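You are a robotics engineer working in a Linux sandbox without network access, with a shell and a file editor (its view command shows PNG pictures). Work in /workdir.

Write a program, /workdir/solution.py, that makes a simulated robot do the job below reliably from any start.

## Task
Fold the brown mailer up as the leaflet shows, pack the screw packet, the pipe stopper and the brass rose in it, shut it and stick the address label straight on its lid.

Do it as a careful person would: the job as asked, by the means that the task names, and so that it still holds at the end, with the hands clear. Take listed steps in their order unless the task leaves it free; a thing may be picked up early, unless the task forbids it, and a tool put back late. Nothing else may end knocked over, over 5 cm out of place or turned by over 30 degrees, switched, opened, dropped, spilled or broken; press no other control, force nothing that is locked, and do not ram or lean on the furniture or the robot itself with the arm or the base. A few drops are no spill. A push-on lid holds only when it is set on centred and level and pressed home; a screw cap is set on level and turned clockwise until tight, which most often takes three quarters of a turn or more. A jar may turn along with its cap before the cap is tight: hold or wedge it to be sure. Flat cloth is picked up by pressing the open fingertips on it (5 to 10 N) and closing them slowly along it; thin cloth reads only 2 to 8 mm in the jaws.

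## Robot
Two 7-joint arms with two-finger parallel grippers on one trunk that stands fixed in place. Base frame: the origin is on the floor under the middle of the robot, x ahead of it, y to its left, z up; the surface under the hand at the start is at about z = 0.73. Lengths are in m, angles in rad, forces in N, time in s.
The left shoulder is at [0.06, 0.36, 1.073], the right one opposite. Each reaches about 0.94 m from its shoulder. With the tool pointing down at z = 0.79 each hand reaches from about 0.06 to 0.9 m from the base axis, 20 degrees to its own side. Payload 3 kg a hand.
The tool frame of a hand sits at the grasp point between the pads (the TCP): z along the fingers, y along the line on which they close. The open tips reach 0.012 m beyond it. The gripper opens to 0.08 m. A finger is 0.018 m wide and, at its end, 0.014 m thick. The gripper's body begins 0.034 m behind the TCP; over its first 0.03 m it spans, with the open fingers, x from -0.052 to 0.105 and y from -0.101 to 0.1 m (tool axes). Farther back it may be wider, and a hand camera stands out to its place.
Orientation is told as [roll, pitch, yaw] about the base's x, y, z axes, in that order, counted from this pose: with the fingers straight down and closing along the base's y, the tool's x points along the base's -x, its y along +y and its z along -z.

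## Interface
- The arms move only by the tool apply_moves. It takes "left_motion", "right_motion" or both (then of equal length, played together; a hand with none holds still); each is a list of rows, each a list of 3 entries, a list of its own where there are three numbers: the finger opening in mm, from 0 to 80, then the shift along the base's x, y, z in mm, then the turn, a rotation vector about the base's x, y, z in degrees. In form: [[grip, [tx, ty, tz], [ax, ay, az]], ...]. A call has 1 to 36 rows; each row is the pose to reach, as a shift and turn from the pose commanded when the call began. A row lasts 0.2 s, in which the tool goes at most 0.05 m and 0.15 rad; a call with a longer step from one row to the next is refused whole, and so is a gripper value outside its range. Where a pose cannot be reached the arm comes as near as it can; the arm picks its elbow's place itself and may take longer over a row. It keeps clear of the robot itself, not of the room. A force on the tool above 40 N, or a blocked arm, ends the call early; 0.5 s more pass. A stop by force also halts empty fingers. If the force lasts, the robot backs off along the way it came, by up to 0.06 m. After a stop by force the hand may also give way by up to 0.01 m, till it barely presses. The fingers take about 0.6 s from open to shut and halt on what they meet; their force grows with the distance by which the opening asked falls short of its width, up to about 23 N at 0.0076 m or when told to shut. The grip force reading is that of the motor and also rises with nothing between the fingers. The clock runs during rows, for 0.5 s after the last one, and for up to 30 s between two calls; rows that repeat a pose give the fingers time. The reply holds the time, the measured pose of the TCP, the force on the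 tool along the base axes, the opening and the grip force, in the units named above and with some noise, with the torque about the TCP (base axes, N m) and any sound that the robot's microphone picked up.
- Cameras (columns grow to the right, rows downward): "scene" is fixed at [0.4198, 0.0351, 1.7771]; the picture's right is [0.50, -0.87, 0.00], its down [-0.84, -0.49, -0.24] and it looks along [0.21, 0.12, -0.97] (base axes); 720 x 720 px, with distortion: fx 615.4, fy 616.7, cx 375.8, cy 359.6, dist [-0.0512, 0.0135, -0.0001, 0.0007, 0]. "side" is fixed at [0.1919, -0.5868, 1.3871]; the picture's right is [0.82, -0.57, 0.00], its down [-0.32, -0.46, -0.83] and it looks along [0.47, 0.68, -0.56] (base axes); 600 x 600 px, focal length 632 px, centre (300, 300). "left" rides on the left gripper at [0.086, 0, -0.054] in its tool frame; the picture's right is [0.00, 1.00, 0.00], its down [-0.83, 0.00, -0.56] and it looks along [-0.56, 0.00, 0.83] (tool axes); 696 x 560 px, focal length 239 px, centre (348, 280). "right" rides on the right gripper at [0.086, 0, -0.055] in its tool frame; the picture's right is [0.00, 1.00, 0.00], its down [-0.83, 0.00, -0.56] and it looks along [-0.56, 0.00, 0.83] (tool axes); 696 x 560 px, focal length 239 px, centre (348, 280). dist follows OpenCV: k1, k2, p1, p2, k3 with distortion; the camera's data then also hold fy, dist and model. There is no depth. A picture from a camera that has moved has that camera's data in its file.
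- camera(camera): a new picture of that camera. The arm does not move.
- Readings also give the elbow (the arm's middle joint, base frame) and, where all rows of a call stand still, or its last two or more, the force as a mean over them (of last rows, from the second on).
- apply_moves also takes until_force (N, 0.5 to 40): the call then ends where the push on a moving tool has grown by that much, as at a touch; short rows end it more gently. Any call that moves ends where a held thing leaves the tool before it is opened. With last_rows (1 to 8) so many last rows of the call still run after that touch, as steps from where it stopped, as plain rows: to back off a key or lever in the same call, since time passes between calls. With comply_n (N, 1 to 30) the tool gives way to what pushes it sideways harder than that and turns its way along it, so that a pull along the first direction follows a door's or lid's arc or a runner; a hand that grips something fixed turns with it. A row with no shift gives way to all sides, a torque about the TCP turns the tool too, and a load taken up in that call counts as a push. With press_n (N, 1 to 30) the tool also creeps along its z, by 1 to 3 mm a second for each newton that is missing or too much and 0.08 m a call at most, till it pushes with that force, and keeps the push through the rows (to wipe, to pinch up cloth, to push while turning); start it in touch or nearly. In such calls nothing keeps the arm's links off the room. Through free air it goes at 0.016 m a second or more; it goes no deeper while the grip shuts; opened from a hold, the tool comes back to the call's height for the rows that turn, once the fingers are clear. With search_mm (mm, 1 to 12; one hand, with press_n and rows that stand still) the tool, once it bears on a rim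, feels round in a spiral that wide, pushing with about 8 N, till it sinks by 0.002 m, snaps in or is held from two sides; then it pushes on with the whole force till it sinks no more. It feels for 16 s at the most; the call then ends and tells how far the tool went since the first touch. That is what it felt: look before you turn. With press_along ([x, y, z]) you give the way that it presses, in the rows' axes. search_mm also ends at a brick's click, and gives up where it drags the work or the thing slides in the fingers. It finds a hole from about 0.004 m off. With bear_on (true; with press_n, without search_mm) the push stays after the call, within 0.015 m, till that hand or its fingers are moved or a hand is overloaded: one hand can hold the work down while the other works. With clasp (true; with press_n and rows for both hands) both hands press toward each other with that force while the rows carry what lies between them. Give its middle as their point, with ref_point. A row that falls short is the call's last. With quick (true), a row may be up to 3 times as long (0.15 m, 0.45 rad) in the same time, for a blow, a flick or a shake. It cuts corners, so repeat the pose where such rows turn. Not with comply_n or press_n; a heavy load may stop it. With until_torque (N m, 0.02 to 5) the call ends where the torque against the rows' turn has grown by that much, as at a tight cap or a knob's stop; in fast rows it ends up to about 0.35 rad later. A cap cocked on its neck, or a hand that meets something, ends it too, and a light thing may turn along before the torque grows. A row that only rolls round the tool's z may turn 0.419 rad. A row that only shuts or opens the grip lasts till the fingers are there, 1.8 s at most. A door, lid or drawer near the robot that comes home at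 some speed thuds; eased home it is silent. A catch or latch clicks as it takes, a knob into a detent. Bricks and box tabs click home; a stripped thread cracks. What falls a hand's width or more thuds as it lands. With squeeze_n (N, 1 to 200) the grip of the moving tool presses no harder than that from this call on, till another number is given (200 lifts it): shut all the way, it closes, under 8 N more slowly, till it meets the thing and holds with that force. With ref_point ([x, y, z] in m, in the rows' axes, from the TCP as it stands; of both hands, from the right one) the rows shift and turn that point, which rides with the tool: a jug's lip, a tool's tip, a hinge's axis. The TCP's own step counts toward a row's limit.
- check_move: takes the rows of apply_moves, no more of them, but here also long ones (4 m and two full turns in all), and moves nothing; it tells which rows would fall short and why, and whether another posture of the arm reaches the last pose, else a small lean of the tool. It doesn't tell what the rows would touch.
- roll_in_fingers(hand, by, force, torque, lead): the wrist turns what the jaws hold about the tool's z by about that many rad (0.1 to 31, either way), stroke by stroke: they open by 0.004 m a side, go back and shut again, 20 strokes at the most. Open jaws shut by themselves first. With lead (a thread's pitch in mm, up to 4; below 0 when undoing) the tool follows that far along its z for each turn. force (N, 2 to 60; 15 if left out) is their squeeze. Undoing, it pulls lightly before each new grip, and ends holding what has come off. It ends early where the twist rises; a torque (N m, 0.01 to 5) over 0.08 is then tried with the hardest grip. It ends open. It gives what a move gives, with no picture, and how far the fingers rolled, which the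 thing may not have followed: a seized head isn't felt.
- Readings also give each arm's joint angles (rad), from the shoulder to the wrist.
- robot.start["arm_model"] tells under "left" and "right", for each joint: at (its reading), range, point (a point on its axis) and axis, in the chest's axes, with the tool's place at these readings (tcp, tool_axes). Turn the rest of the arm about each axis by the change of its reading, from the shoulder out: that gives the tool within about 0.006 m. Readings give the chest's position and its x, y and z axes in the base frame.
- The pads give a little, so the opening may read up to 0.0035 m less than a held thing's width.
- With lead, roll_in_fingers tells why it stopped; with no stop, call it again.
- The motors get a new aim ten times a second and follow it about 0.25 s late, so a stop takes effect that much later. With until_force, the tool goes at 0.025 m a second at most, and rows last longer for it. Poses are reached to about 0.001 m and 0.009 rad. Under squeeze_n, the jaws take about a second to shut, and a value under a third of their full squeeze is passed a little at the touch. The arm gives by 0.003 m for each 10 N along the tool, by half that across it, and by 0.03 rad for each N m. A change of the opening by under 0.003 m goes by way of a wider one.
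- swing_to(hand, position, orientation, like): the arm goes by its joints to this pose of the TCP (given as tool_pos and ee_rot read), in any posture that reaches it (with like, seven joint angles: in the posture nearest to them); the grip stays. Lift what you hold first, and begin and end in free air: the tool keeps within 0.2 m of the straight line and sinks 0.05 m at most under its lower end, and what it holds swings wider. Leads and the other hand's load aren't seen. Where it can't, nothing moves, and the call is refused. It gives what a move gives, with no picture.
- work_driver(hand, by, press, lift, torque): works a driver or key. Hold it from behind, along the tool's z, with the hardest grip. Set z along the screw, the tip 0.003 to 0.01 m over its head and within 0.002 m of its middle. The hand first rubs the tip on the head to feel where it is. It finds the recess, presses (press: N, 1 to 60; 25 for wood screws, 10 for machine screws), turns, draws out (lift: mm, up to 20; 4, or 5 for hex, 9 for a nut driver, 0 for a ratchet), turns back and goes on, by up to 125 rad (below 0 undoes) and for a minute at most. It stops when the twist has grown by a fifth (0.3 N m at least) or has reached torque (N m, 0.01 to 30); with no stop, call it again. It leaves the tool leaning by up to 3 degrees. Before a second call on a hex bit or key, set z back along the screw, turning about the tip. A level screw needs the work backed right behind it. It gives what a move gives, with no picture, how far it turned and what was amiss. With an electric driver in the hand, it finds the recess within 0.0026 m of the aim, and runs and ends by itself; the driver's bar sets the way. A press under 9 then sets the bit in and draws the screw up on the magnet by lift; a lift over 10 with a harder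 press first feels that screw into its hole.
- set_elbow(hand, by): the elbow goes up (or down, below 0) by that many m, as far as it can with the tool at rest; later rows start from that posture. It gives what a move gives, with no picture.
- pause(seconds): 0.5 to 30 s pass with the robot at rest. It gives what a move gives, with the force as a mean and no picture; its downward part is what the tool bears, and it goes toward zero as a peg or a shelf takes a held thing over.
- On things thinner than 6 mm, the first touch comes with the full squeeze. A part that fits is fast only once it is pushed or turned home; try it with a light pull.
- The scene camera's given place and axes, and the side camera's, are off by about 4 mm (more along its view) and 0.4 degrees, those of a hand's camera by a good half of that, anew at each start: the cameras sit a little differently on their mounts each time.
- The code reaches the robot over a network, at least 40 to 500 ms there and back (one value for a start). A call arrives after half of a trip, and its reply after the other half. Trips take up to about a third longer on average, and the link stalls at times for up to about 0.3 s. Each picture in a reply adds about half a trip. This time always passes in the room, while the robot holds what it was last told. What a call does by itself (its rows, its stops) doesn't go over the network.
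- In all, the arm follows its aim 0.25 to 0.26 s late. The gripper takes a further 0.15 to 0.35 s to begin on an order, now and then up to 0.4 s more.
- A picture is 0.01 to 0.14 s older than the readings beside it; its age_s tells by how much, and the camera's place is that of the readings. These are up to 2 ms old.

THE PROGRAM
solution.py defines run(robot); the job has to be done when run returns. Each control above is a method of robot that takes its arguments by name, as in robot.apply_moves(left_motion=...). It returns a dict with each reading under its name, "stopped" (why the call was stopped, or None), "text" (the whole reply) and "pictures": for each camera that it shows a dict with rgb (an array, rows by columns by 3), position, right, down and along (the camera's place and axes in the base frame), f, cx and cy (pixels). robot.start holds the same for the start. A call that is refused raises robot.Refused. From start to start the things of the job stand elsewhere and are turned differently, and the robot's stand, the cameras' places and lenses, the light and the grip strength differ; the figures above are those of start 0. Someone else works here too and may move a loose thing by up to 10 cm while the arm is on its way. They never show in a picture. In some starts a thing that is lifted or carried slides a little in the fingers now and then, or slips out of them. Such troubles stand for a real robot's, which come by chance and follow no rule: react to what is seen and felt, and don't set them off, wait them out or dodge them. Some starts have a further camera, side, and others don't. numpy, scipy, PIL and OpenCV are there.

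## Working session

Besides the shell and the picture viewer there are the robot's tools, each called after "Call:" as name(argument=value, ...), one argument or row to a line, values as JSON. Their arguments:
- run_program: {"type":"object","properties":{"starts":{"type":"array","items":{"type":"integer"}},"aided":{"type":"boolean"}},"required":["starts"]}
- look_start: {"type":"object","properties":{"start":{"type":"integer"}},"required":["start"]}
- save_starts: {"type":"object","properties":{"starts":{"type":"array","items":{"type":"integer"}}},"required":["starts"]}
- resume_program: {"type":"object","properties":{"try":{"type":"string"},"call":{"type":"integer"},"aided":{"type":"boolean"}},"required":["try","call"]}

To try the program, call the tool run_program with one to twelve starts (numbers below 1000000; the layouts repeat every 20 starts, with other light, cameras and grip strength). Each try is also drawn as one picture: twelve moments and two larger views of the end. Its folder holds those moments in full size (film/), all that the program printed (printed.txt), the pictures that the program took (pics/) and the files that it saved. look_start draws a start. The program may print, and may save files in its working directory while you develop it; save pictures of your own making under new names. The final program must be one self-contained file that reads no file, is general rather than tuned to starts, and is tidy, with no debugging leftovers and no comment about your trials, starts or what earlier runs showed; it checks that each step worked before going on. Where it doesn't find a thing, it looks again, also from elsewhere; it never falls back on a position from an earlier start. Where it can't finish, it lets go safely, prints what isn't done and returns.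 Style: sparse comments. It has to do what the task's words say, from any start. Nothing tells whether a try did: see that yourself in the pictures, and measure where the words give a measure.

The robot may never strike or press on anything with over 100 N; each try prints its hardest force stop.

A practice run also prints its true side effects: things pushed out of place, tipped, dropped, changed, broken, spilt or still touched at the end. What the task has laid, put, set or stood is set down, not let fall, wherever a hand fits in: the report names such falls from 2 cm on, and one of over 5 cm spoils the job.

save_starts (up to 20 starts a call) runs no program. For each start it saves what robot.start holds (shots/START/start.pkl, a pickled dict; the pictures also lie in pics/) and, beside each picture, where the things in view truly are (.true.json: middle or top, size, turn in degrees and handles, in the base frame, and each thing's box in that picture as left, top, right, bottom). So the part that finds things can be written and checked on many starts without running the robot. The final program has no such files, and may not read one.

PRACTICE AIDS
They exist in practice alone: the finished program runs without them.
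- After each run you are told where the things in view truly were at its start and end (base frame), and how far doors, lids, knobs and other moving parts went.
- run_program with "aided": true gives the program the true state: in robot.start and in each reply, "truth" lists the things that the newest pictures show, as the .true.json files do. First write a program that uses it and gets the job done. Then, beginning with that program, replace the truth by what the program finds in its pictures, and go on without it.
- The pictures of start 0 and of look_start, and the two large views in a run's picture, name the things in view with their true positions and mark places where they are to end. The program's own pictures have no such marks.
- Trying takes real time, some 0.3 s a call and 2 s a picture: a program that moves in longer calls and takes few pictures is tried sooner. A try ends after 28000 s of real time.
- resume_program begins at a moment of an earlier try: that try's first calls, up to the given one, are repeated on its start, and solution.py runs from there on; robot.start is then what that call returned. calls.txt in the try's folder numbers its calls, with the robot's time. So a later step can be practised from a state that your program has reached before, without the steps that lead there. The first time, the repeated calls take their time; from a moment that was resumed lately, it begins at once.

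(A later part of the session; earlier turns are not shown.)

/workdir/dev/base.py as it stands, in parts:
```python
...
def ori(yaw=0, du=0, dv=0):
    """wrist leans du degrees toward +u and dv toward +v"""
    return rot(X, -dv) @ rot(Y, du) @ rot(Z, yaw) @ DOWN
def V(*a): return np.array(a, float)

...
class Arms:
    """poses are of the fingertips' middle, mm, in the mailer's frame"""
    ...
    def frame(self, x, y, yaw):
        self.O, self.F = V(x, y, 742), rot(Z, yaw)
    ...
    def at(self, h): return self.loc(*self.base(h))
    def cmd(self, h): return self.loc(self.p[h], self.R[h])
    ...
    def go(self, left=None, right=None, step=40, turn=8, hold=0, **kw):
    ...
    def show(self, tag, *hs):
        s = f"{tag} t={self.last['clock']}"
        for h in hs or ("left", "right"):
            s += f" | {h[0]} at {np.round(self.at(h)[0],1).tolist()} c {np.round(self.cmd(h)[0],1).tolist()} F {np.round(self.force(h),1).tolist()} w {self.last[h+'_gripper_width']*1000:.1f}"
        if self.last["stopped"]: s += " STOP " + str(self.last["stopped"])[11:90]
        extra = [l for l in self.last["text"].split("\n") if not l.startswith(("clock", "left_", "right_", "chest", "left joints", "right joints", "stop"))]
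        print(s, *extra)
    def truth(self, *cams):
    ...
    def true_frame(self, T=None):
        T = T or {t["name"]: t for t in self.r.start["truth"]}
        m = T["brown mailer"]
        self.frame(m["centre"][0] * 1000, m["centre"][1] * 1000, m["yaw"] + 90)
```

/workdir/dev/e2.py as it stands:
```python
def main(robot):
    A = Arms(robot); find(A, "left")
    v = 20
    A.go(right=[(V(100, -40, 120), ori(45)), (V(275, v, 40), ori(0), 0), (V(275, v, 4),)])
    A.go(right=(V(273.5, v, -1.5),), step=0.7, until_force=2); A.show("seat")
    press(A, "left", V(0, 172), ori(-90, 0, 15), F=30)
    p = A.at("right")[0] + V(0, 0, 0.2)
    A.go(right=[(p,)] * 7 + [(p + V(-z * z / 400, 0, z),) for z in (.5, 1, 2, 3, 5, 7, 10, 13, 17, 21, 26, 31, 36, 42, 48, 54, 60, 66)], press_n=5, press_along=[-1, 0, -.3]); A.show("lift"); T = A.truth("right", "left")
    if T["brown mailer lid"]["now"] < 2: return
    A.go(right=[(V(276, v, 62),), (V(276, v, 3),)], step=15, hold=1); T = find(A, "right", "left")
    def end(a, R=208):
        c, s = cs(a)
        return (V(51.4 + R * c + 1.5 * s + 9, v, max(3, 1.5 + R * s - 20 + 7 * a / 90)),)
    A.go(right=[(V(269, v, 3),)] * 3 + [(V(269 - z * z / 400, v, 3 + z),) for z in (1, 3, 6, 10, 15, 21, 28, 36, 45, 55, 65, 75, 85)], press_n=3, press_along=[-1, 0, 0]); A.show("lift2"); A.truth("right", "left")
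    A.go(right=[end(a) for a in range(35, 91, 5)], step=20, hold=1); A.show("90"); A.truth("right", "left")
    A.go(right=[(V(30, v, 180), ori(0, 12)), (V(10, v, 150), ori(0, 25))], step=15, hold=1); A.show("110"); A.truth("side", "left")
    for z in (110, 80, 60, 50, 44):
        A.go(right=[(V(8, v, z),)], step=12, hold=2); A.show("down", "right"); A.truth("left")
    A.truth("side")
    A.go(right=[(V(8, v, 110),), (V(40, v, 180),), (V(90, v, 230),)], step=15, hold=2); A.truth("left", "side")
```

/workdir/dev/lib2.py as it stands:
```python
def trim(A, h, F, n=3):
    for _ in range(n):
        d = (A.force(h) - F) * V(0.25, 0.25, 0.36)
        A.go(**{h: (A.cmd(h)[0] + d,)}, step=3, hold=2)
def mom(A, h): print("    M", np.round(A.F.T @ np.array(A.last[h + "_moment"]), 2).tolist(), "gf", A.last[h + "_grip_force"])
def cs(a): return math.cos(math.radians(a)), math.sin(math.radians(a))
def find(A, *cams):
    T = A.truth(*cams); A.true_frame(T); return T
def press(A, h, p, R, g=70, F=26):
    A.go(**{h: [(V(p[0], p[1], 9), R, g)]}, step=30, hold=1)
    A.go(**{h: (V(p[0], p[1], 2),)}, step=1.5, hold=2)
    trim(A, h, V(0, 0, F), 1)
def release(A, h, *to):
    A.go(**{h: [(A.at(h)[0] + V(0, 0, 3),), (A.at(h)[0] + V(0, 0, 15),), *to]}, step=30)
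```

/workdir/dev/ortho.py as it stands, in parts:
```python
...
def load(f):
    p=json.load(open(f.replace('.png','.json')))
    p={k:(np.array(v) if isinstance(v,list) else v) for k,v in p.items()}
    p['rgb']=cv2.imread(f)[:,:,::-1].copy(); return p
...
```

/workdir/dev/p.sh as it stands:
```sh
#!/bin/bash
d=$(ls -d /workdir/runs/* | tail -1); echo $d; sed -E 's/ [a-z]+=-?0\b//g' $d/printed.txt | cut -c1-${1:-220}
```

```bash
cd /workdir; dev/p.sh 260 | head -12
```

```text
/workdir/runs/021_start7
   T: fw=90 lbe=1 lfe=-26 liw=1 lwt=-1 rfe=-26 box [492.0, -39.0, 744.0] yaw 1.0 tilt 0
seat t=55.0 | l at [-2.6, 199.9, 121.4] c [-2.6, 199.8, 121.3] F [-0.4, 0.4, 0.3] w 70.3 | r at [273.8, 20.3, 0.2] c [273.7, 20.3, -0.0] F [0.5, 0.1, 0.8] w 0.2 STOP row 9 (right hand): the force on the tool changed by as much as was asked; the 
lift t=65.9 | l at [0.2, 172.3, 5.2] c [-0.3, 171.9, -6.4] F [-5.1, 3.3, 27.6] w 70.3 | r at [258.9, 18.6, 67.1] c [257.8, 18.9, 66.8] F [6.6, -1.8, 1.0] w 0.2
   T: fw=90 lbe=1 lfe=-26 liw=1 lwt=-1 l=11 tf=4 box [-2.0, 0.0, 1.0] yaw 1.0 tilt 0
   T: fw=90 lbe=1 lfe=-26 liw=1 lwt=-1 tf=1 box [0.0, 0.0, 1.0] yaw 1.0 tilt 0
lift2 t=72.5 | l at [0.8, 172.2, 5.1] c [-0.3, 171.9, -6.4] F [-4.0, -0.7, 27.4] w 70.3 | r at [243.6, 21.0, 86.0] c [243.5, 20.9, 86.0] F [-0.1, 0.5, -0.1] w 0.2
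   T: fw=90 lbe=1 lfe=-26 liw=1 lwt=-1 tf=1 box [0.0, 0.0, 2.0] yaw 1.0 tilt 0
90 t=76.4 | l at [1.1, 172.2, 5.1] c [-0.3, 171.9, -6.4] F [-3.1, -0.9, 28.0] w 70.3 | r at [62.2, 19.1, 197.8] c [61.9, 20.0, 196.5] F [0.9, 0.3, -0.4] w 0.2
   T: fw=90 lbe=1 lfe=-26 liw=1 lwt=-1 rfe=-26 box [1.0, -0.0, 2.0] yaw 1.0 tilt 0
110 t=78.8 | l at [1.2, 172.2, 5.1] c [-0.3, 171.9, -6.4] F [-2.5, -0.6, 27.1] w 70.3 | r at [10.6, 20.0, 150.6] c [10.0, 20.0, 150.0] F [0.5, -0.2, -0.5] w 0.2
   T: fw=90 lbe=1 lfe=-26 liw=1 lwt=-1 rfe=-26 box [1.0, -0.0, 2.0] yaw 2.0 tilt 0
```

```bash
cd /workdir; python3 - <<'E'
s=open('dev/e2.py').read()
s=s.replace("[(p,)] * 7 + [(p + V(-z * z / 400, 0, z),) for z in (.5, 1, 2, 3, 5, 7, 10, 13, 17, 21, 26, 31, 36, 42, 48, 54, 60, 66)]","[(p,)] * 6 + [(p + V(-z * z / 356, 0, z),) for z in (1, 3, 6, 11, 18, 27, 38, 50, 62, 74, 86, 98, 108, 116)]")
s=s.replace("(V(276, v, 62),), (V(276, v, 3),)], step=15, hold=1); T = find(A, \"right\", \"left\")","(V(276, v, 110),), (V(276, v, 3),)], step=25, hold=1); T = find(A, \"right\", \"left\")\n    if T['brown mailer back wall']['now'] < 1: return")
open('dev/e2.py','w').write(s)
E
cat dev/base.py dev/lib2.py dev/e2.py > solution.py; sed -n 34,42p runs/021_start7/calls.txt
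```

```text
34 49.1 s apply_moves
35 48.8 s camera
36 49.0 s camera
37 52.5 s apply_moves
38 55.0 s apply_moves
39 56.6 s apply_moves
40 58.6 s apply_moves
41 60.3 s apply_moves
42 65.9 s apply_moves
```

Call:
resume_program(
  try="017_start7",
  call=35,
  aided=true,
)

```text
start 7: the program ran to its end; ended at 65 s after 9 calls; force stops 0; side effects: parcel left inner is still touched; picture: runs/022_start7/film.png
truly, at the start (base frame, m): brown mailer middle [0.488, -0.04, 0.743], turned -90.0 degrees; screw packet middle [0.705, 0.31, 0.75], turned 72.0 degrees; brown mailer inside top [0.492, -0.04, 0.745], turned -90.0 degrees; pipe stopper middle [0.501, 0.304, 0.75], turned 102.0 degrees; brass rose middle [0.595, 0.252, 0.75], turned -63.0 degrees; address label middle [0.543, -0.34, 0.817], turned -90.0 degrees; label feeder middle [0.604, -0.34, 0.779], turned -90.0 degrees; brown mailer right back ear middle [0.568, -0.147, 0.743], turned to 0.0 degrees (shut 90.0, open 0.0); brown mailer right lid wing middle [0.649, -0.138, 0.743], turned to 0.0 degrees (shut 90.0, open 0.0); brown mailer right inner wall middle [0.488, -0.223, 0.743], turned to -0.0 degrees (shut 90.0, open 0.0); brown mailer right wall top middle [0.488, -0.191, 0.743], turned to -0.0 degrees (shut 90.0, open 0.0); brown mailer right outer wall middle [0.488, -0.158, 0.743], turned to 0.0 degrees (shut 90.0, open 0.0); brown mailer back wall middle [0.569, -0.04, 0.743], turned to -0.0 degrees (shut 90.0, open 0.0); brown mailer lid middle [0.648, -0.04, 0.743], turned to -0.0 degrees (shut 90.0, open 0.0); brown mailer left inner wall middle [0.488, 0.143, 0.743], turned to -0.0 degrees (shut 90.0, open 0.0); teal job board middle [0.563, -0.04, 0.736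], turned -90.0 degrees
truly, at the end (base frame, m): brown mailer middle [0.491, -0.04, 0.744], turned -89.0 degrees; screw packet middle [0.705, 0.31, 0.75], turned 72.0 degrees; brown mailer inside top [0.495, -0.04, 0.745], turned -89.0 degrees; brass rose middle [0.595, 0.252, 0.75], turned -63.0 degrees; address label middle [0.543, -0.34, 0.817], turned -90.0 degrees; brown mailer left inner wall middle [0.488, 0.143, 0.743], turned to 0.8 degrees (shut 90.0, open 0.0); brown mailer left wall top middle [0.489, 0.111, 0.743], turned to -0.5 degrees (shut 90.0, open 0.0); brown mailer left outer wall middle [0.489, 0.078, 0.744], turned to -0.3 degrees (shut 90.0, open 0.0); brown mailer left front ear middle [0.428, 0.065, 0.772], turned to -25.7 degrees (shut 90.0, open 0.0); brown mailer left back ear middle [0.569, 0.069, 0.744], turned to 0.6 degrees (shut 90.0, open 0.0); brown mailer tuck flap middle [0.727, -0.036, 0.744], turned to 0.5 degrees (shut 90.0, open 0.0); brown mailer lid middle [0.651, -0.037, 0.744], turned to 0.3 degrees (shut 90.0, open 0.0); brown mailer left lid wing middle [0.65, 0.061, 0.744], turned to 0.4 degrees (shut 90.0, open 0.0); leaflet middle [0.881, -0.084, 0.863], turned -89.0 degrees; brown mailer front wall middle [0.439, -0.04, 0.773], turned to 89.7 degrees (shut 90.0, open 0.0); brown mailer right lid wing middle [0.653, -0.136, 0.744], turned to 0.1 degrees (shut 90.0, open 0.0)
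truly, parts that move: brown mailer right back ear turns from 90 (shut) to 0 (open) degrees: 0 at the start, 0 to 0 on the way, 0 at the end; brown mailer right lid wing turns from 90 (shut) to 0 (open) degrees: 0 at the start, 0 to 0.1 on the way, 0.1 at the end; brown mailer right inner wall turns from 90 (shut) to 0 (open) degrees: -0 at the start, -0 to -0 on the way, 0 at the end; brown mailer right wall top turns from 90 (shut) to 0 (open) degrees: -0 at the start, -0 to -0 on the way, 0 at the end; brown mailer right outer wall turns from 90 (shut) to 0 (open) degrees: 0 at the start, 0 to 0 on the way, 0 at the end; brown mailer back wall turns from 90 (shut) to 0 (open) degrees: -0 at the start, -0 to -0 on the way, -0 at the end; brown mailer lid turns from 90 (shut) to 0 (open) degrees: -0 at the start, -0 to 0.3 on the way, 0.3 at the end; brown mailer left inner wall turns from 90 (shut) to 0 (open) degrees: -0 at the start, -0 to 0.8 on the way, 0.8 at the end
   T: fw=90 lbe=1 lfe=-26 liw=1 low=0 lwt=-1 rfe=-26 riw=0 row=0 rwt=0 box [492.0, -39.0, 744.0] yaw 1.0 tilt 0
seat t=55.0 | l at [-2.7, 199.9, 121.4] c [-2.7, 199.8, 121.3] F [-0.4, 0.4, 0.3] w 70.3 | r at [273.4, 20.2, 0.2] c [273.3, 20.1, 0.3] F [-0.3, 0.6, -0.4] w 0.2 STOP row 9 (right hand): the force on the tool changed by as much as was asked; the 
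lift t=64.8 | l at [0.4, 171.9, 5.1] c [-0.3, 171.6, -6.1] F [-3.9, 2.8, 26.9] w 69.8 | r at [232.5, 19.8, 115.7] c [232.5, 19.8, 116.1] F [-0.1, -0.1, -1.4] w 0.2
   T: fw=90 lbe=1 lfe=-26 liw=1 llw=0 low=-0 lwt=-0 l=0 rlw=0 tf=0 box [-1.0, -1.0, 2.0] yaw 1.0 tilt 0
```

```bash
cd /workdir; dev/p.sh 260 | head -12
```

```text
/workdir/runs/022_start7
   T: fw=90 lbe=1 lfe=-26 liw=1 lwt=-1 rfe=-26 box [492.0, -39.0, 744.0] yaw 1.0 tilt 0
seat t=55.0 | l at [-2.7, 199.9, 121.4] c [-2.7, 199.8, 121.3] F [-0.4, 0.4, 0.3] w 70.3 | r at [273.4, 20.2, 0.2] c [273.3, 20.1, 0.3] F [-0.3, 0.6, -0.4] w 0.2 STOP row 9 (right hand): the force on the tool changed by as much as was asked; the 
lift t=64.8 | l at [0.4, 171.9, 5.1] c [-0.3, 171.6, -6.1] F [-3.9, 2.8, 26.9] w 69.8 | r at [232.5, 19.8, 115.7] c [232.5, 19.8, 116.1] F [-0.1, -0.1, -1.4] w 0.2
   T: fw=90 lbe=1 lfe=-26 liw=1 box [-1.0, -1.0, 2.0] yaw 1.0 tilt 0
```

```bash
cd /workdir; cat >> dev/lib2.py <<'E'
def pry(A, h, edge, inward, half, R, length, zs, hold, N=9):
    p = edge - inward * (half + 2)
    A.go(**{h: [(p + V(0, 0, 30), R, 0), (p + V(0, 0, 4),)]})
    A.go(**{h: (p + V(0, 0, -1.5),)}, step=0.7, until_force=2)
    p = A.at(h)[0] + V(0, 0, 0.2)
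    hold()
    A.go(**{h: [(p,)] * 8 + [(p + inward * (length - math.sqrt(length ** 2 - z * z)) + V(0, 0, z),) for z in zs]}, press_n=N, press_along=inward + V(0, 0, -.25)); A.show("pry")
    return p
E
cat > dev/e2.py <<'E'
def main(robot):
    A = Arms(robot); A.true_frame()
    v = -28; RR = ori(90, 0, -8); RL = ori(-90, 0, 17)
    A.go(left=(V(58, 60, 80), RL, 76), right=(V(-130, -50, 80), RR, 0))
    p = pry(A, "right", V(-110.5, v, 1.2), X, 14, RR, 59, (.7, 2, 4, 7, 10, 14, 18, 22, 26, 30, 34), lambda: press(A, "left", V(58, 50), RL, 76, 30)); A.truth("right")
    A.go(right=[(V(-130, v, 36),), (V(-130, v, 50),), (V(-92, v, 50), None, 56), (V(-90, v, 4),)], step=20, hold=1); T = find(A, "right")
    def edge(a, g, ov):
        c, s = cs(a)
        return (V(-51.4 - 59 * c - 1.5 * s + g / 2, v, max(3, 1.5 + 59 * s - ov)), None, g)
    A.go(right=[edge(a, min(56, 26 / math.tan(math.radians(a)) + 14), 16 - a / 10 if a < 50 else 11 + (a - 50) * .45) for a in range(15, 91, 5)], step=6, hold=1); A.show("arc"); T = find(A, "right")
    release(A, "left", (V(0, 190, 100),))
    A.go(right=[edge(90, g, 29) for g in (10, 6, 3)] + [(None, None, 0)], hold=3); A.show("pinch", "right")
    A.go(right=[(A.cmd("right")[0] + V(0, 0, 1),), (A.cmd("right")[0] + V(-50, 0, 1),)], step=12, hold=1); T = find(A, "left")
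    A.go(right=[(V(-65, v, 32), None, 60)] * 3 + [(V(-65, v, 90),)], step=25); T = find(A, "left")
    A.go(left=(V(10, 50, 60), RL, 76), right=[(V(100, -70, 120), ori(45)), (V(274, -10, 60), ori(0), 0)])
    p = pry(A, "right", V(262.5, -10, 0), -X, 9, ori(0), 200, (1, 2.5, 5, 9, 14, 21, 29, 38, 47, 56, 65, 73, 80), lambda: press(A, "left", V(5, 50), RL, 76, 30)); A.truth("right", "left")
    A.go(right=[(V(276, -10, 80),), (V(276, -10, 20),)], step=25, hold=1); T = find(A, "right", "left")
    release(A, "left", (V(0, 190, 100),)); T = find(A, "left")
E
cat dev/base.py dev/lib2.py dev/e2.py > solution.py
```

```text
(no output)
```

Call:
run_program(
  starts=[7],
  aided=true,
)

```text
start 7: the program ran to its end; ended at 22 s after 13 calls; force stops 1, the hardest at 40 N; side effects: parcel is still touched; parcel back is still touched; picture: runs/023_start7/film.png
truly, at the start (base frame, m): brown mailer middle [0.488, -0.04, 0.743], turned -90.0 degrees; screw packet middle [0.705, 0.31, 0.75], turned 72.0 degrees; brown mailer inside top [0.492, -0.04, 0.745], turned -90.0 degrees; pipe stopper middle [0.501, 0.304, 0.75], turned 102.0 degrees; brass rose middle [0.595, 0.252, 0.75], turned -63.0 degrees; address label middle [0.543, -0.34, 0.817], turned -90.0 degrees; label feeder middle [0.604, -0.34, 0.779], turned -90.0 degrees; brown mailer right back ear middle [0.568, -0.147, 0.743], turned to 0.0 degrees (shut 90.0, open 0.0); brown mailer right lid wing middle [0.649, -0.138, 0.743], turned to 0.0 degrees (shut 90.0, open 0.0); brown mailer right inner wall middle [0.488, -0.223, 0.743], turned to -0.0 degrees (shut 90.0, open 0.0); brown mailer right wall top middle [0.488, -0.191, 0.743], turned to -0.0 degrees (shut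 90.0, open 0.0); brown mailer right outer wall middle [0.488, -0.158, 0.743], turned to 0.0 degrees (shut 90.0, open 0.0); brown mailer back wall middle [0.569, -0.04, 0.743], turned to -0.0 degrees (shut 90.0, open 0.0); brown mailer lid middle [0.648, -0.04, 0.743], turned to -0.0 degrees (shut 90.0, open 0.0); brown mailer left inner wall middle [0.488, 0.143, 0.743], turned to -0.0 degrees (shut 90.0, open 0.0); teal job board middle [0.563, -0.04, 0.736], turned -90.0 degrees
truly, at the end (base frame, m): brown mailer middle [0.502, -0.039, 0.743], turned -86.0 degrees; screw packet middle [0.705, 0.31, 0.75], turned 72.0 degrees; brown mailer inside top [0.506, -0.039, 0.745], turned -86.0 degrees; pipe stopper middle [0.501, 0.304, 0.75], turned 102.0 degrees; brass rose middle [0.595, 0.252, 0.75], turned -63.0 degrees; address label middle [0.543, -0.34, 0.817], turned -90.0 degrees; brown mailer front wall middle [0.422, -0.044, 0.749], turned to 10.8 degrees (shut 90.0, open 0.0); brown mailer back wall middle [0.583, -0.034, 0.743], turned to -0.0 degrees (shut 90.0, open 0.0); teal job board middle [0.563, -0.04, 0.736], turned -90.0 degrees; brown mailer left back ear middle [0.574, 0.073, 0.744], turned to 0.2 degrees (shut 90.0, open 0.0); brown mailer right front ear middle [0.429, -0.151, 0.749], turned to -0.0 degrees (shut 90.0, open 0.0); brown mailer left outer wall middle [0.494, 0.079, 0.744], turned to 0.1 degrees (shut 90.0, open 0.0); brown mailer left wall top middle [0.492, 0.112, 0.744], turned to -0.0 degrees (shut 90.0, open 0.0); brown mailer lid middle [0.662, -0.029, 0.744], turned to 0.1 degrees (shut 90.0, open 0.0); brown mailer left lid wing middle [0.656, 0.07, 0.744], turned to 0.2 degrees (shut 90.0, open 0.0); brown mailer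 right outer wall middle [0.509, -0.157, 0.743], turned to 0.0 degrees (shut 90.0, open 0.0)
truly, parts that move: brown mailer right back ear turns from 90 (shut) to 0 (open) degrees: 0 at the start, 0 to 0 on the way, 0 at the end; brown mailer right lid wing turns from 90 (shut) to 0 (open) degrees: 0 at the start, 0 to 0 on the way, 0 at the end; brown mailer right inner wall turns from 90 (shut) to 0 (open) degrees: -0 at the start, -0 to -0 on the way, -0 at the end; brown mailer right wall top turns from 90 (shut) to 0 (open) degrees: -0 at the start, -0 to -0 on the way, -0 at the end; brown mailer right outer wall turns from 90 (shut) to 0 (open) degrees: 0 at the start, 0 to 0 on the way, 0 at the end; brown mailer back wall turns from 90 (shut) to 0 (open) degrees: -0 at the start, -0 to -0 on the way, -0 at the end; brown mailer lid turns from 90 (shut) to 0 (open) degrees: -0 at the start, -0 to 0.1 on the way, 0.1 at the end; brown mailer left inner wall turns from 90 (shut) to 0 (open) degrees: -0 at the start, -0 to -0 on the way, -0 at the end
pry t=16.4 | l at [61.3, 50.1, 5.6] c [57.2, 50.4, -5.3] F [0.9, 1.0, 21.6] w 76.4 | r at [-110.5, -29.5, 31.7] c [-109.4, -29.2, 31.9] F [-6.6, -1.8, -0.8] w 0.2
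   T: bw=0 fw=31 lbe=0 liw=-0 llw=0 low=0 lwt=-0 l=0 rfe=-0 box [4.0, 0.0, 1.0] yaw 1.0 tilt 0
   T: bw=-0 fw=6 lbe=0 llw=0 low=0 lwt=-0 l=0 rfe=-0 row=0 box [4.0, 0.0, 1.0] yaw 1.0 tilt 0
ABORT t=21.5 | l at [58.5, 49.4, 5.9] c [58.4, 49.4, 6.0] F [0.8, 0.2, -0.2] w 76.3 | r at [-77.0, -27.3, 20.9] c [-76.9, -27.1, 20.8] F [0.1, -0.6, 0.3] w 40.1 STOP row 9 (left hand): the force on the tool passed its limit at 40 N (the readings
   T: bw=-0 fw=11 lbe=0 llw=0 low=0 lwt=-0 l=0 rfe=-0 row=0 box [10.0, 1.0, 1.0] yaw 4.0 tilt 0
```

```bash
cd /workdir; python3 - <<'E'
import json,glob,numpy as np
for s in range(20):
    T={}
    for f in glob.glob(f'shots/{s}/pics/*.true.json'):
        for t in json.load(open(f))['things']: T[t['name']]=t
    c=np.array(T['brown mailer']['centre'])
    r=lambda n:(np.round((np.array(T[n]['centre'])-c)[:2]*1000).astype(int).tolist() if n in T else None)
    print(s,c[:2],T['brown mailer']['yaw']+90,'board',r('teal job board'),'feed',r('label feeder'),'leaf',r('leaflet'),r('screw packet'),r('pipe stopper'),r('brass rose'))
E
```

```text
0 [ 0.585 -0.014] 0.0 board None feed [115, -300] leaf None [78, 384] [70, 303] [177, 175]
1 [ 0.388 -0.04 ] 0.0 board None feed [116, -300] leaf None [192, 322] [214, 188] [81, 375]
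2 [ 0.538 -0.14 ] 0.0 board None feed [116, -300] leaf None [75, 355] [241, 272] [148, 344]
3 [ 0.435 -0.121] 0.0 board None feed [116, -300] leaf None [39, 351] [247, 157] [142, 218]
4 [ 0.538 -0.04 ] 0.0 board None feed [116, -300] leaf None [186, 319] [203, 237] [2, 301]
5 [ 0.491 -0.04 ] 0.0 board [75, 0] feed [116, -299] leaf None [168, 170] [-42, 304] [99, 195]
6 [0.488 0.06 ] 0.0 board None feed None leaf None [112, 187] [54, 349] [122, 272]
7 [ 0.488 -0.04 ] 0.0 board [75, 0] feed [116, -300] leaf None [217, 350] [13, 344] [107, 292]
8 [ 0.438 -0.04 ] 0.0 board None feed [116, -300] leaf None [85, 264] [-23, 340] [211, 340]
9 [ 0.538 -0.04 ] 0.0 board [75, 0] feed [116, -300] leaf None [181, 316] [60, 365] [-38, 325]
10 [0.488 0.01 ] 0.0 board [75, 0] feed [116, -300] leaf None [265, 305] [-67, 313] [56, 330]
11 [ 0.443 -0.021] 8.0 board [71, -65] feed [114, -365] leaf None [249, 210] [88, 315] [163, 315]
12 [ 0.486 -0.077] 0.0 board [75, 1] feed [118, -299] leaf None [104, 212] [29, 306] [257, 281]
13 [0.488 0.031] 0.0 board [75, 0] feed [115, -300] leaf None [123, 190] [164, 278] [19, 341]
14 [ 0.588 -0.04 ] 0.0 board None feed [116, -300] leaf None [146, 302] [242, 148] [248, 293]
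15 [0.388 0.01 ] 0.0 board None feed [116, -300] leaf None [271, 299] [240, 182] [75, 364]
16 [ 0.538 -0.14 ] 0.0 board [75, 0] feed [116, -300] leaf None [-36, 243] [135, 196] [244, 165]
17 [ 0.488 -0.14 ] 0.0 board [75, 0] feed [116, -300] leaf None [-60, 318] [200, 227] [-69, 245]
18 [ 0.488 -0.04 ] 0.0 board None feed [116, -300] leaf None [116, 294] [245, 332] [-37, 278]
19 [ 0.588 -0.09 ] 0.0 board None feed [116, -300] leaf None [125, 208] [-45, 250] [64, 379]
```

```bash
cd /workdir; cat > dev/e2.py <<'E'
def main(robot):
    A = Arms(robot); A.true_frame()
    v = -28; RR = ori(90, 0, -8); RL = ori(-90, 0, 17)
    A.go(left=(V(58, 60, 80), RL, 76), right=(V(-130, -50, 80), RR, 0))
    p = pry(A, "right", V(-110.5, v, 1.2), X, 14, RR, 59, (.7, 2, 4, 7, 10, 14, 18, 22, 26, 30, 34, 37), lambda: press(A, "left", V(58, 50), RL, 76, 32), 8); A.truth("right")
    A.go(right=[(V(-129, v, 37),), (V(-127, v, 4),)], step=20, hold=1); T = find(A, "right")
    def edge(a, ov):
        c, s = cs(a)
        return (V(-51.4 - 59 * c - 1.5 * s - 14, v, 1.5 + 59 * s - ov),)
    A.go(right=[edge(12, 10)] * 4 + [edge(a, 10) for a in range(15, 58, 3)], press_n=5, press_along=X); A.show("arc"); A.truth("right")
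    A.go(right=[edge(a, 12) for a in range(65, 91, 5)], step=6, hold=1); A.show("arc"); T = find(A, "right")
    A.go(right=[edge(a, 12) for a in (70, 50, 35)] + [(V(-118, v, 60),)], step=15)
    release(A, "left", (V(0, 190, 100),)); T = find(A, "left")
    A.go(right=[(V(-25, 0, 65),), (V(-25, 0, 8),), (V(-40, 0, 8),), (V(-92, 0, 8),)], step=15, hold=1); T = find(A, "left")
    A.go(right=[(V(-25, 0, 9),), (V(-25, 0, 70),)], step=25)
    A.go(right=[(V(100, -70, 120), ori(45)), (V(274, -10, 60), ori(0), 0)])
    A.go(left=(V(5, 50, 70), RL, 76))
    p = pry(A, "right", V(262.5, -10, 0), -X, 9, ori(0), 200, (1, 2.5, 5, 9, 14, 21, 29, 38, 47, 56, 65, 73, 80), lambda: press(A, "left", V(5, 50), RL, 76, 32), 8); A.truth("right", "left")
    A.go(right=[(V(276, -10, 80),), (V(276, -10, 20),)], step=25, hold=1); T = find(A, "right", "left")
    release(A, "left", (V(0, 190, 100),)); T = find(A, "left")
E
cat dev/base.py dev/lib2.py dev/e2.py > solution.py
```

```text
(no output)
```

Call:
run_program(
  starts=[7],
  aided=true,
)

```text
start 7: the program ran to its end; ended at 59 s after 35 calls; force stops 0; side effects: none; picture: runs/024_start7/film.png
truly, at the start (base frame, m): brown mailer middle [0.488, -0.04, 0.743], turned -90.0 degrees; screw packet middle [0.705, 0.31, 0.75], turned 72.0 degrees; brown mailer inside top [0.492, -0.04, 0.745], turned -90.0 degrees; pipe stopper middle [0.501, 0.304, 0.75], turned 102.0 degrees; brass rose middle [0.595, 0.252, 0.75], turned -63.0 degrees; address label middle [0.543, -0.34, 0.817], turned -90.0 degrees; label feeder middle [0.604, -0.34, 0.779], turned -90.0 degrees; brown mailer right back ear middle [0.568, -0.147, 0.743], turned to 0.0 degrees (shut 90.0, open 0.0); brown mailer right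 lid wing middle [0.649, -0.138, 0.743], turned to 0.0 degrees (shut 90.0, open 0.0); brown mailer right inner wall middle [0.488, -0.223, 0.743], turned to -0.0 degrees (shut 90.0, open 0.0); brown mailer right wall top middle [0.488, -0.191, 0.743], turned to -0.0 degrees (shut 90.0, open 0.0); brown mailer right outer wall middle [0.488, -0.158, 0.743], turned to 0.0 degrees (shut 90.0, open 0.0); brown mailer back wall middle [0.569, -0.04, 0.743], turned to -0.0 degrees (shut 90.0, open 0.0); brown mailer lid middle [0.648, -0.04, 0.743], turned to -0.0 degrees (shut 90.0, open 0.0); brown mailer left inner wall middle [0.488, 0.143, 0.743], turned to -0.0 degrees (shut 90.0, open 0.0); teal job board middle [0.563, -0.04, 0.736], turned -90.0 degrees
truly, at the end (base frame, m): brown mailer middle [0.446, -0.042, 0.743], turned -91.0 degrees; screw packet middle [0.705, 0.31, 0.75], turned 72.0 degrees; brown mailer inside top [0.45, -0.042, 0.745], turned -91.0 degrees; pipe stopper middle [0.501, 0.304, 0.75], turned 102.0 degrees; brass rose middle [0.595, 0.252, 0.75], turned -63.0 degrees; address label middle [0.543, -0.34, 0.817], turned -90.0 degrees; brown mailer tuck flap middle [0.683, -0.044, 0.744], turned to 0.2 degrees (shut 90.0, open 0.0); brown mailer left inner wall middle [0.448, 0.141, 0.744], turned to -0.0 degrees (shut 90.0, open 0.0); brown mailer left wall top middle [0.448, 0.109, 0.744], turned to -0.0 degrees (shut 90.0, open 0.0); brown mailer lid middle [0.607, -0.044, 0.744], turned to 0.1 degrees (shut 90.0, open 0.0); brown mailer left outer wall middle [0.447, 0.076, 0.744], turned to 0.1 degrees (shut 90.0, open 0.0); brown mailer left front ear middle [0.374, 0.066, 0.761], turned to 0.0 degrees (shut 90.0, open 0.0); brown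 mailer right lid wing middle [0.606, -0.142, 0.744], turned to 0.0 degrees (shut 90.0, open 0.0); leaflet middle [0.881, -0.084, 0.863], turned -89.0 degrees; brown mailer left lid wing middle [0.608, 0.055, 0.744], turned to 0.1 degrees (shut 90.0, open 0.0); brown mailer left back ear middle [0.527, 0.064, 0.744], turned to 0.1 degrees (shut 90.0, open 0.0)
truly, parts that move: brown mailer right back ear turns from 90 (shut) to 0 (open) degrees: 0 at the start, 0 to 0 on the way, 0 at the end; brown mailer right lid wing turns from 90 (shut) to 0 (open) degrees: 0 at the start, 0 to 0 on the way, 0 at the end; brown mailer right inner wall turns from 90 (shut) to 0 (open) degrees: -0 at the start, -0 to -0 on the way, -0 at the end; brown mailer right wall top turns from 90 (shut) to 0 (open) degrees: -0 at the start, -0 to -0 on the way, -0 at the end; brown mailer right outer wall turns from 90 (shut) to 0 (open) degrees: 0 at the start, 0 to 0 on the way, 0 at the end; brown mailer back wall turns from 90 (shut) to 0 (open) degrees: -0 at the start, -0.1 to 9.3 on the way, 0 at the end; brown mailer lid turns from 90 (shut) to 0 (open) degrees: -0 at the start, -0 to 16.4 on the way, 0.1 at the end; brown mailer left inner wall turns from 90 (shut) to 0 (open) degrees: -0 at the start, -0 to -0 on the way, -0 at the end
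pry t=16.6 | l at [61.0, 49.7, 5.5] c [57.4, 50.3, -6.2] F [-1.7, 1.6, 24.4] w 76.7 | r at [-108.7, -29.2, 35.6] c [-107.7, -28.9, 36.2] F [-5.7, -1.8, -2.0] w 0.2
   T: bw=0 fw=34 lbe=0 liw=-0 llw=0 low=0 lwt=-0 l=0 rfe=0 box [4.0, 0.0, 1.0] yaw 1.0 tilt 0
   T: bw=-0 fw=11 lbe=0 liw=-0 llw=0 low=0 lwt=-0 l=0 rfe=0 box [4.0, 0.0, 1.0] yaw 1.0 tilt 0
arc t=23.1 | l at [58.2, 48.6, 5.5] c [54.3, 49.4, -6.2] F [0.1, 0.9, 23.7] w 76.7 | r at [-103.1, -28.3, 40.0] c [-102.5, -28.3, 40.4] F [-3.4, 0.3, -1.3] w 0.2
   T: bw=0 fw=50 lbe=0 lfe=0 llw=0 low=0 lwt=-0 l=0 rfe=0 box [-0.0, -1.0, 1.0] yaw 1.0 tilt 0
arc t=25.5 | l at [58.3, 48.6, 5.5] c [54.3, 49.4, -6.2] F [0.2, 0.1, 23.4] w 76.7 | r at [-66.2, -27.4, 50.2] c [-66.9, -28.0, 48.5] F [-2.9, -0.0, 3.0] w 0.2
   T: bw=-0 fw=90 lbe=0 lfe=0 llw=0 low=0 lwt=-0 l=0 rfe=0 box [-0.0, -1.0, 1.0] yaw 1.0 tilt 0
   T: fw=44 lbe=0 lfe=0 liw=-0 low=0 lwt=-0 rfe=-0 riw=-0 row=0 rwt=-0 box [0.0, 1.0, 1.0] yaw 1.0 tilt 0
   T: bw=-0 fw=37 lbe=0 lfe=0 liw=-0 low=0 lwt=-0 rfe=-0 row=0 rwt=-0 box [-45.0, -1.0, 2.0] yaw 0.0 tilt 0
pry t=54.4 | l at [5.8, 48.5, 5.4] c [4.9, 49.8, -7.4] F [-7.4, 2.1, 31.4] w 76.2 | r at [252.9, -10.6, 81.0] c [251.7, -10.4, 80.6] F [7.2, -1.6, 1.3] w 0.2
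   T: bw=9 fw=37 lbe=0 lfe=0 liw=-0 low=0 lwt=-0 l=16 tf=6 box [-1.0, 0.0, 1.0] yaw -1.0 tilt 0
   T: bw=0 fw=37 lbe=0 lfe=0 liw=-0 low=0 lwt=-0 l=0 tf=0 box [-1.0, 0.0, 1.0] yaw -1.0 tilt 0
   T: lbe=0 lfe=0 liw=-0 llw=0 low=0 lwt=-0 l=0 rlw=0 tf=0 box [0.0, 0.0, 1.0] yaw -1.0 tilt 0
```

```bash
cd /workdir
cat > dev/e2.py <<'E'
def main(robot):
    A = Arms(robot); A.frame(446, -42, -1)
    v = -28; RR = ori(90, 0, -8); RS = ori(-90, 0, 15)
    A.go(right=[(V(200, -40, 120), ori(45)), (V(-120, v, 90), RR), (V(-120, v, 24),)], left=(V(3, 172, 50), RS, 70))
    press(A, "left", V(3, 172), RS, 70, 30)
    def push(a):
        c, s = cs(a)
        if a <= 90: return (V(-51.4 - 59 * c - 1.5 * s - 14, v, 1.5 + 59 * s - 13),)
        return (V(-51.4 - 47 * c - 1.5 * s - 14, v, 1.5 + 47 * s - 1.5 * c + 1.2),)
    A.go(right=[push(a) for a in list(range(35, 91, 5)) + list(range(100, 141, 10))], step=10, hold=1); A.show("140", "right"); A.truth("right")
    A.go(right=(A.cmd("right")[0] + V(3, 0, -11),), step=3, hold=1); A.show("press", "right"); A.truth("right")
    A.go(right=[push(a) for a in (140, 120, 100, 80)] + [(V(-90, v, 80),)], step=15); release(A, "left"); find(A, "right")
    v = 20
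    A.go(right=[(V(100, -70, 120), ori(45)), (V(274, v, 60), ori(0), 0)])
    p = pry(A, "right", V(262.5, v, 0), -X, 9, ori(0), 189, (1, 2.5, 5, 9, 14, 21, 29, 38, 47, 56, 66, 76, 86, 96, 106, 115, 123, 130), lambda: press(A, "left", V(3, 172), RS, 70, 32), 6); A.truth("right", "left")
    A.go(right=[(V(276, v, 125),), (V(276, v, 3),)], step=25, hold=1); T = find(A, "right", "left")
    if T['brown mailer lid']['now'] < 1: return
    A.go(right=[(V(272, v, 3),)] * 5 + [(V(272 - 195 + math.sqrt(195 ** 2 - (z + 10) ** 2), v, 3 + z),) for z in (1, 3, 6, 10, 15, 21, 28, 36, 45, 55, 65, 75, 85, 95, 105, 115)], press_n=3, press_along=[-1, 0, 0]); A.show("lift2"); A.truth("right", "left")
    def end(a, R=204):
        c, s = cs(a)
        return (V(51.4 + R * c + 1.5 * s + 9, v, 1.5 + R * s - 16),)
    A.go(right=[end(a) for a in range(45, 91, 5)], step=20, hold=1); A.show("90"); A.truth("right", "left")
    A.go(right=[(V(30, v, 180), ori(0, 12)), (V(10, v, 150), ori(0, 25))], step=15, hold=1); A.show("110"); A.truth("side", "left")
    for z in (80, 55, 44):
        A.go(right=[(V(8, v, z),)], step=12, hold=2); A.show("down", "right"); A.truth("left")
    A.truth("side")
    A.go(right=[(V(8, v, 110),), (V(40, v, 180),), (V(90, v, 230),)], step=15, hold=2); A.truth("left", "side")
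E
cat dev/base.py dev/lib2.py dev/e2.py > solution.py
```

```text
(no output)
```

Call:
resume_program(
  try="024_start7",
  call=35,
  aided=true,
)

```text
start 7: the program ran to its end; ended at 120 s after 42 calls; force stops 0; side effects: parcel left inner is still touched; picture: runs/025_start7/film.png
truly, at the start (base frame, m): brown mailer middle [0.488, -0.04, 0.743], turned -90.0 degrees; screw packet middle [0.705, 0.31, 0.75], turned 72.0 degrees; brown mailer inside top [0.492, -0.04, 0.745], turned -90.0 degrees; pipe stopper middle [0.501, 0.304, 0.75], turned 102.0 degrees; brass rose middle [0.595, 0.252, 0.75], turned -63.0 degrees; address label middle [0.543, -0.34, 0.817], turned -90.0 degrees; label feeder middle [0.604, -0.34, 0.779], turned -90.0 degrees; brown mailer right back ear middle [0.568, -0.147, 0.743], turned to 0.0 degrees (shut 90.0, open 0.0); brown mailer right lid wing middle [0.649, -0.138, 0.743], turned to 0.0 degrees (shut 90.0, open 0.0); brown mailer right inner wall middle [0.488, -0.223, 0.743], turned to -0.0 degrees (shut 90.0, open 0.0); brown mailer right wall top middle [0.488, -0.191, 0.743], turned to -0.0 degrees (shut 90.0, open 0.0); brown mailer right outer wall middle [0.488, -0.158, 0.743], turned to 0.0 degrees (shut 90.0, open 0.0); brown mailer back wall middle [0.569, -0.04, 0.743], turned to -0.0 degrees (shut 90.0, open 0.0); brown mailer lid middle [0.648, -0.04, 0.743], turned to -0.0 degrees (shut 90.0, open 0.0); brown mailer left inner wall middle [0.488, 0.143, 0.743], turned to -0.0 degrees (shut 90.0, open 0.0); teal job board middle [0.563, -0.04, 0.736], turned -90.0 degrees
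truly, at the end (base frame, m): brown mailer middle [0.45, -0.042, 0.744], turned -90.0 degrees; screw packet middle [0.705, 0.31, 0.75], turned 72.0 degrees; brown mailer inside top [0.454, -0.042, 0.745], turned -90.0 degrees; brass rose middle [0.595, 0.252, 0.75], turned -63.0 degrees; address label middle [0.543, -0.34, 0.817], turned -90.0 degrees; brown mailer left inner wall middle [0.451, 0.141, 0.743], turned to 0.8 degrees (shut 90.0, open 0.0); brown mailer left wall top middle [0.451, 0.109, 0.743], turned to -0.6 degrees (shut 90.0, open 0.0); brown mailer left outer wall middle [0.451, 0.076, 0.744], turned to -0.2 degrees (shut 90.0, open 0.0); brown mailer left front ear middle [0.392, 0.066, 0.771], turned to -0.8 degrees (shut 90.0, open 0.0); brown mailer left back ear middle [0.53, 0.065, 0.746], turned to 0.1 degrees (shut 90.0, open 0.0); brown mailer left lid wing middle [0.611, 0.055, 0.755], turned to 0.4 degrees (shut 90.0, open 0.0); brown mailer front wall middle [0.392, -0.042, 0.772], turned to 76.0 degrees (shut 90.0, open 0.0); brown mailer back wall middle [0.531, -0.043, 0.746], turned to 4.0 degrees (shut 90.0, open 0.0); teal job board middle [0.563, -0.04, 0.736], turned -90.0 degrees; brown mailer lid middle [0.61, -0.043, 0.754], turned to 3.8 degrees (shut 90.0, open 0.0); brown mailer tuck flap middle [0.685, -0.044, 0.765], turned to 0.9 degrees (shut 90.0, open 0.0)
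truly, parts that move: brown mailer right back ear turns from 90 (shut) to 0 (open) degrees: 0 at the start, 0 to 0 on the way, 0 at the end; brown mailer right lid wing turns from 90 (shut) to 0 (open) degrees: 0 at the start, 0 to 0.2 on the way, 0.2 at the end; brown mailer right inner wall turns from 90 (shut) to 0 (open) degrees: -0 at the start, -0 to -0 on the way, -0 at the end; brown mailer right wall top turns from 90 (shut) to 0 (open) degrees: -0 at the start, -0 to -0 on the way, -0 at the end; brown mailer right outer wall turns from 90 (shut) to 0 (open) degrees: 0 at the start, 0 to 0.1 on the way, 0.1 at the end; brown mailer back wall turns from 90 (shut) to 0 (open) degrees: -0 at the start, -0.1 to 9 on the way, 4 at the end; brown mailer lid turns from 90 (shut) to 0 (open) degrees: -0 at the start, -0 to 20.5 on the way, 3.8 at the end; brown mailer left inner wall turns from 90 (shut) to 0 (open) degrees: -0 at the start, -0 to 0.9 on the way, 0.8 at the end
140 t=71.7 | r at [-30.1, -28.1, 35.5] c [-30.4, -28.0, 34.1] F [-0.6, 0.6, 4.4] w 0.0
   T: bw=0 fw=134 lbe=0 lfe=-0 liw=1 low=-0 lwt=-0 rfe=-0 row=0 rwt=-0 box [3.0, -1.0, 1.0] yaw 0.0 tilt 0
press t=73.5 | r at [-25.2, -28.0, 30.0] c [-27.4, -28.0, 23.1] F [-0.2, -2.8, 17.0] w 0.0
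   T: bw=0 fw=142 lbe=0 lfe=-8 liw=1 low=-0 lwt=-0 rfe=-8 row=0 rwt=-0 box [3.0, -1.0, 1.0] yaw 0.0 tilt 0
   T: fw=76 lbe=0 lfe=-1 liw=1 llw=0 low=0 lwt=-1 rfe=-1 row=0 rwt=-0 box [2.0, 0.0, 2.0] yaw 0.0 tilt 0
pry t=94.9 | l at [3.2, 172.4, 5.1] c [2.2, 172.0, -6.5] F [-4.3, -0.2, 28.3] w 70.0 | r at [222.9, 19.3, 130.8] c [222.8, 19.2, 130.9] F [0.9, 0.8, -0.4] w 0.0
   T: lbe=0 lfe=-1 liw=1 llw=0 low=-0 lwt=-0 l=20 rlw=0 tf=5 box [-1.0, 0.0, 2.0] yaw -1.0 tilt 0
   T: lbe=0 lfe=-1 liw=1 llw=0 low=-0 lwt=-1 l=4 rlw=0 tf=1 box [0.0, 0.0, 2.0] yaw -1.0 tilt 0
lift2 t=103.0 | l at [0.8, 172.5, 5.0] c [-0.8, 172.1, -6.5] F [-5.1, -0.3, 29.2] w 70.0 | r at [234.5, 20.1, 118.3] c [234.6, 20.1, 118.4] F [-0.9, -0.2, -0.4] w 0.0
   T: lbe=0 lfe=-1 liw=1 llw=0 low=-0 lwt=-1 l=4 rlw=0 tf=1 box [0.0, 0.0, 2.0] yaw -1.0 tilt 0
90 t=106.4 | l at [1.2, 172.5, 5.0] c [-0.8, 172.1, -6.5] F [-2.5, -0.3, 29.4] w 70.0 | r at [62.1, 21.8, 189.2] c [61.9, 20.0, 189.5] F [-0.5, 0.5, -0.2] w 0.0
   T: bw=4 fw=76 lbe=0 lfe=-1 liw=1 llw=0 low=-0 lwt=-1 l=4 box [1.0, 0.0, 2.0] yaw -1.0 tilt 0
110 t=108.8 | l at [1.5, 172.6, 5.0] c [-0.8, 172.1, -6.5] F [-3.3, -1.2, 28.7] w 70.0 | r at [9.7, 20.7, 150.6] c [10.0, 20.0, 150.0] F [0.2, -0.1, -1.4] w 0.0
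   T: bw=4 fw=76 lbe=0 lfe=-1 liw=1 llw=0 low=-0 lwt=-1 rfe=-1 box [1.0, 0.0, 2.0] yaw 0.0 tilt 0
down t=111.5 | r at [7.8, 19.6, 80.5] c [8.0, 20.0, 80.0] F [-0.0, 0.3, 0.1] w 0.0
   T: bw=4 fw=76 lbe=0 lfe=-1 liw=1 low=-0 lwt=-1 rfe=-1 row=0 box [2.0, 0.0, 2.0] yaw 0.0 tilt 0
down t=113.3 | r at [8.0, 20.2, 55.3] c [8.0, 20.0, 55.0] F [1.0, 0.0, 0.1] w 0.0
   T: bw=4 fw=76 lbe=0 lfe=-1 liw=1 low=-0 lwt=-1 rfe=-1 row=0 box [2.0, 0.0, 2.0] yaw 0.0 tilt 0
down t=114.7 | r at [7.3, 19.6, 43.9] c [8.0, 20.0, 44.0] F [0.1, 0.5, 1.0] w 0.0
   T: bw=4 fw=76 lbe=0 lfe=-1 liw=1 low=-0 lwt=-1 rfe=-1 row=0 box [2.0, 0.0, 2.0] yaw 0.0 tilt 0
   T: bw=4 fw=76 lbe=0 lfe=-1 liw=1 low=-0 lwt=-1 rfe=-1 row=0 box [2.0, 0.0, 2.0] yaw 0.0 tilt 0
   T: bw=4 fw=76 lbe=0 lfe=-1 liw=1 llw=0 low=-0 lwt=-1 l=4 box [2.0, 0.0, 2.0] yaw 0.0 tilt 0
```

```bash
cd /workdir; dev/p.sh 260 | head -10
```

```text
/workdir/runs/025_start7
140 t=71.7 | r at [-30.1, -28.1, 35.5] c [-30.4, -28.0, 34.1] F [-0.6, 0.6, 4.4] w 0.0
   T: fw=134 liw=1 box [3.0, -1.0, 1.0] yaw 0.0 tilt 0
press t=73.5 | r at [-25.2, -28.0, 30.0] c [-27.4, -28.0, 23.1] F [-0.2, -2.8, 17.0] w 0.0
   T: fw=142 lfe=-8 liw=1 rfe=-8 box [3.0, -1.0, 1.0] yaw 0.0 tilt 0
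   T: fw=76 lfe=-1 liw=1 lwt=-1 rfe=-1 box [2.0, 0.0, 2.0] yaw 0.0 tilt 0
pry t=94.9 | l at [3.2, 172.4, 5.1] c [2.2, 172.0, -6.5] F [-4.3, -0.2, 28.3] w 70.0 | r at [222.9, 19.3, 130.8] c [222.8, 19.2, 130.9] F [0.9, 0.8, -0.4] w 0.0
   T: lfe=-1 liw=1 l=20 tf=5 box [-1.0, 0.0, 2.0] yaw -1.0 tilt 0
   T: lfe=-1 liw=1 lwt=-1 l=4 tf=1 box [0.0, 0.0, 2.0] yaw -1.0 tilt 0
lift2 t=103.0 | l at [0.8, 172.5, 5.0] c [-0.8, 172.1, -6.5] F [-5.1, -0.3, 29.2] w 70.0 | r at [234.5, 20.1, 118.3] c [234.6, 20.1, 118.4] F [-0.9, -0.2, -0.4] w 0.0
```

```bash
cd /workdir; grep -n camera runs/025_start7/calls.txt | sed -n 12,24p | tr '\n' ';'; cat > dev/e2.py <<'E'
def main(robot):
    A = Arms(robot); A.frame(450, -42, 0)
    v = 20; RS = ori(-90, 0, 15)
    release(A, "left")
    A.go(right=[(V(275, v, 100), ori(0), 0), (V(273, v, 3),)])
    press(A, "left", V(3, 172), RS, 70, 32)
    A.go(right=[(V(271, v, 3),)] * 6 + [(V(271 - 204 + math.sqrt(205.6 ** 2 - (z + 25) ** 2), v, 3 + z),) for z in (1, 3, 6, 10, 15, 21, 28, 36, 45, 55, 65, 75, 85, 95)], press_n=5, press_along=[-1, 0, 0]); A.show("lift2"); T = A.truth("right", "left")
    if T['brown mailer lid']['now'] < 8: return
    def end(a, R=206):
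        c, s = cs(a)
        return (V(51.4 + R * c + 1.5 * s + 9, v, 1.5 + R * s - 22),)
    A.go(right=[end(a) for a in range(40, 91, 5)], step=20, hold=1); A.show("90"); A.truth("right", "left")
    A.go(right=[(V(30, v, 180), ori(0, 12)), (V(10, v, 150), ori(0, 25))], step=15, hold=1); A.show("110"); A.truth("side", "left")
    for z in (80, 55, 44, 36):
        A.go(right=[(V(8, v, z),)], step=12, hold=2); A.show("down", "right"); A.truth("left")
    A.truth("side")
    A.go(right=[(V(8, v, 110),), (V(40, v, 180),), (V(110, v, 230),)], step=15, hold=2); A.truth("left", "side")
E
cat dev/base.py dev/lib2.py dev/e2.py > solution.py; tail -1 runs/025_start7/calls.txt
```

```text
41:41 71.8 s camera;43:43 73.7 s camera;46:46 77.8 s camera;54:54 95.0 s camera;55:55 95.3 s camera;57:57 97.9 s camera;58:58 98.1 s camera;60:60 103.1 s camera;61:61 103.3 s camera;63:63 106.6 s camera;64:64 106.8 s camera;66:66 109.0 s camera;67:67 109.2 s camera;77 119.7 s camera
```

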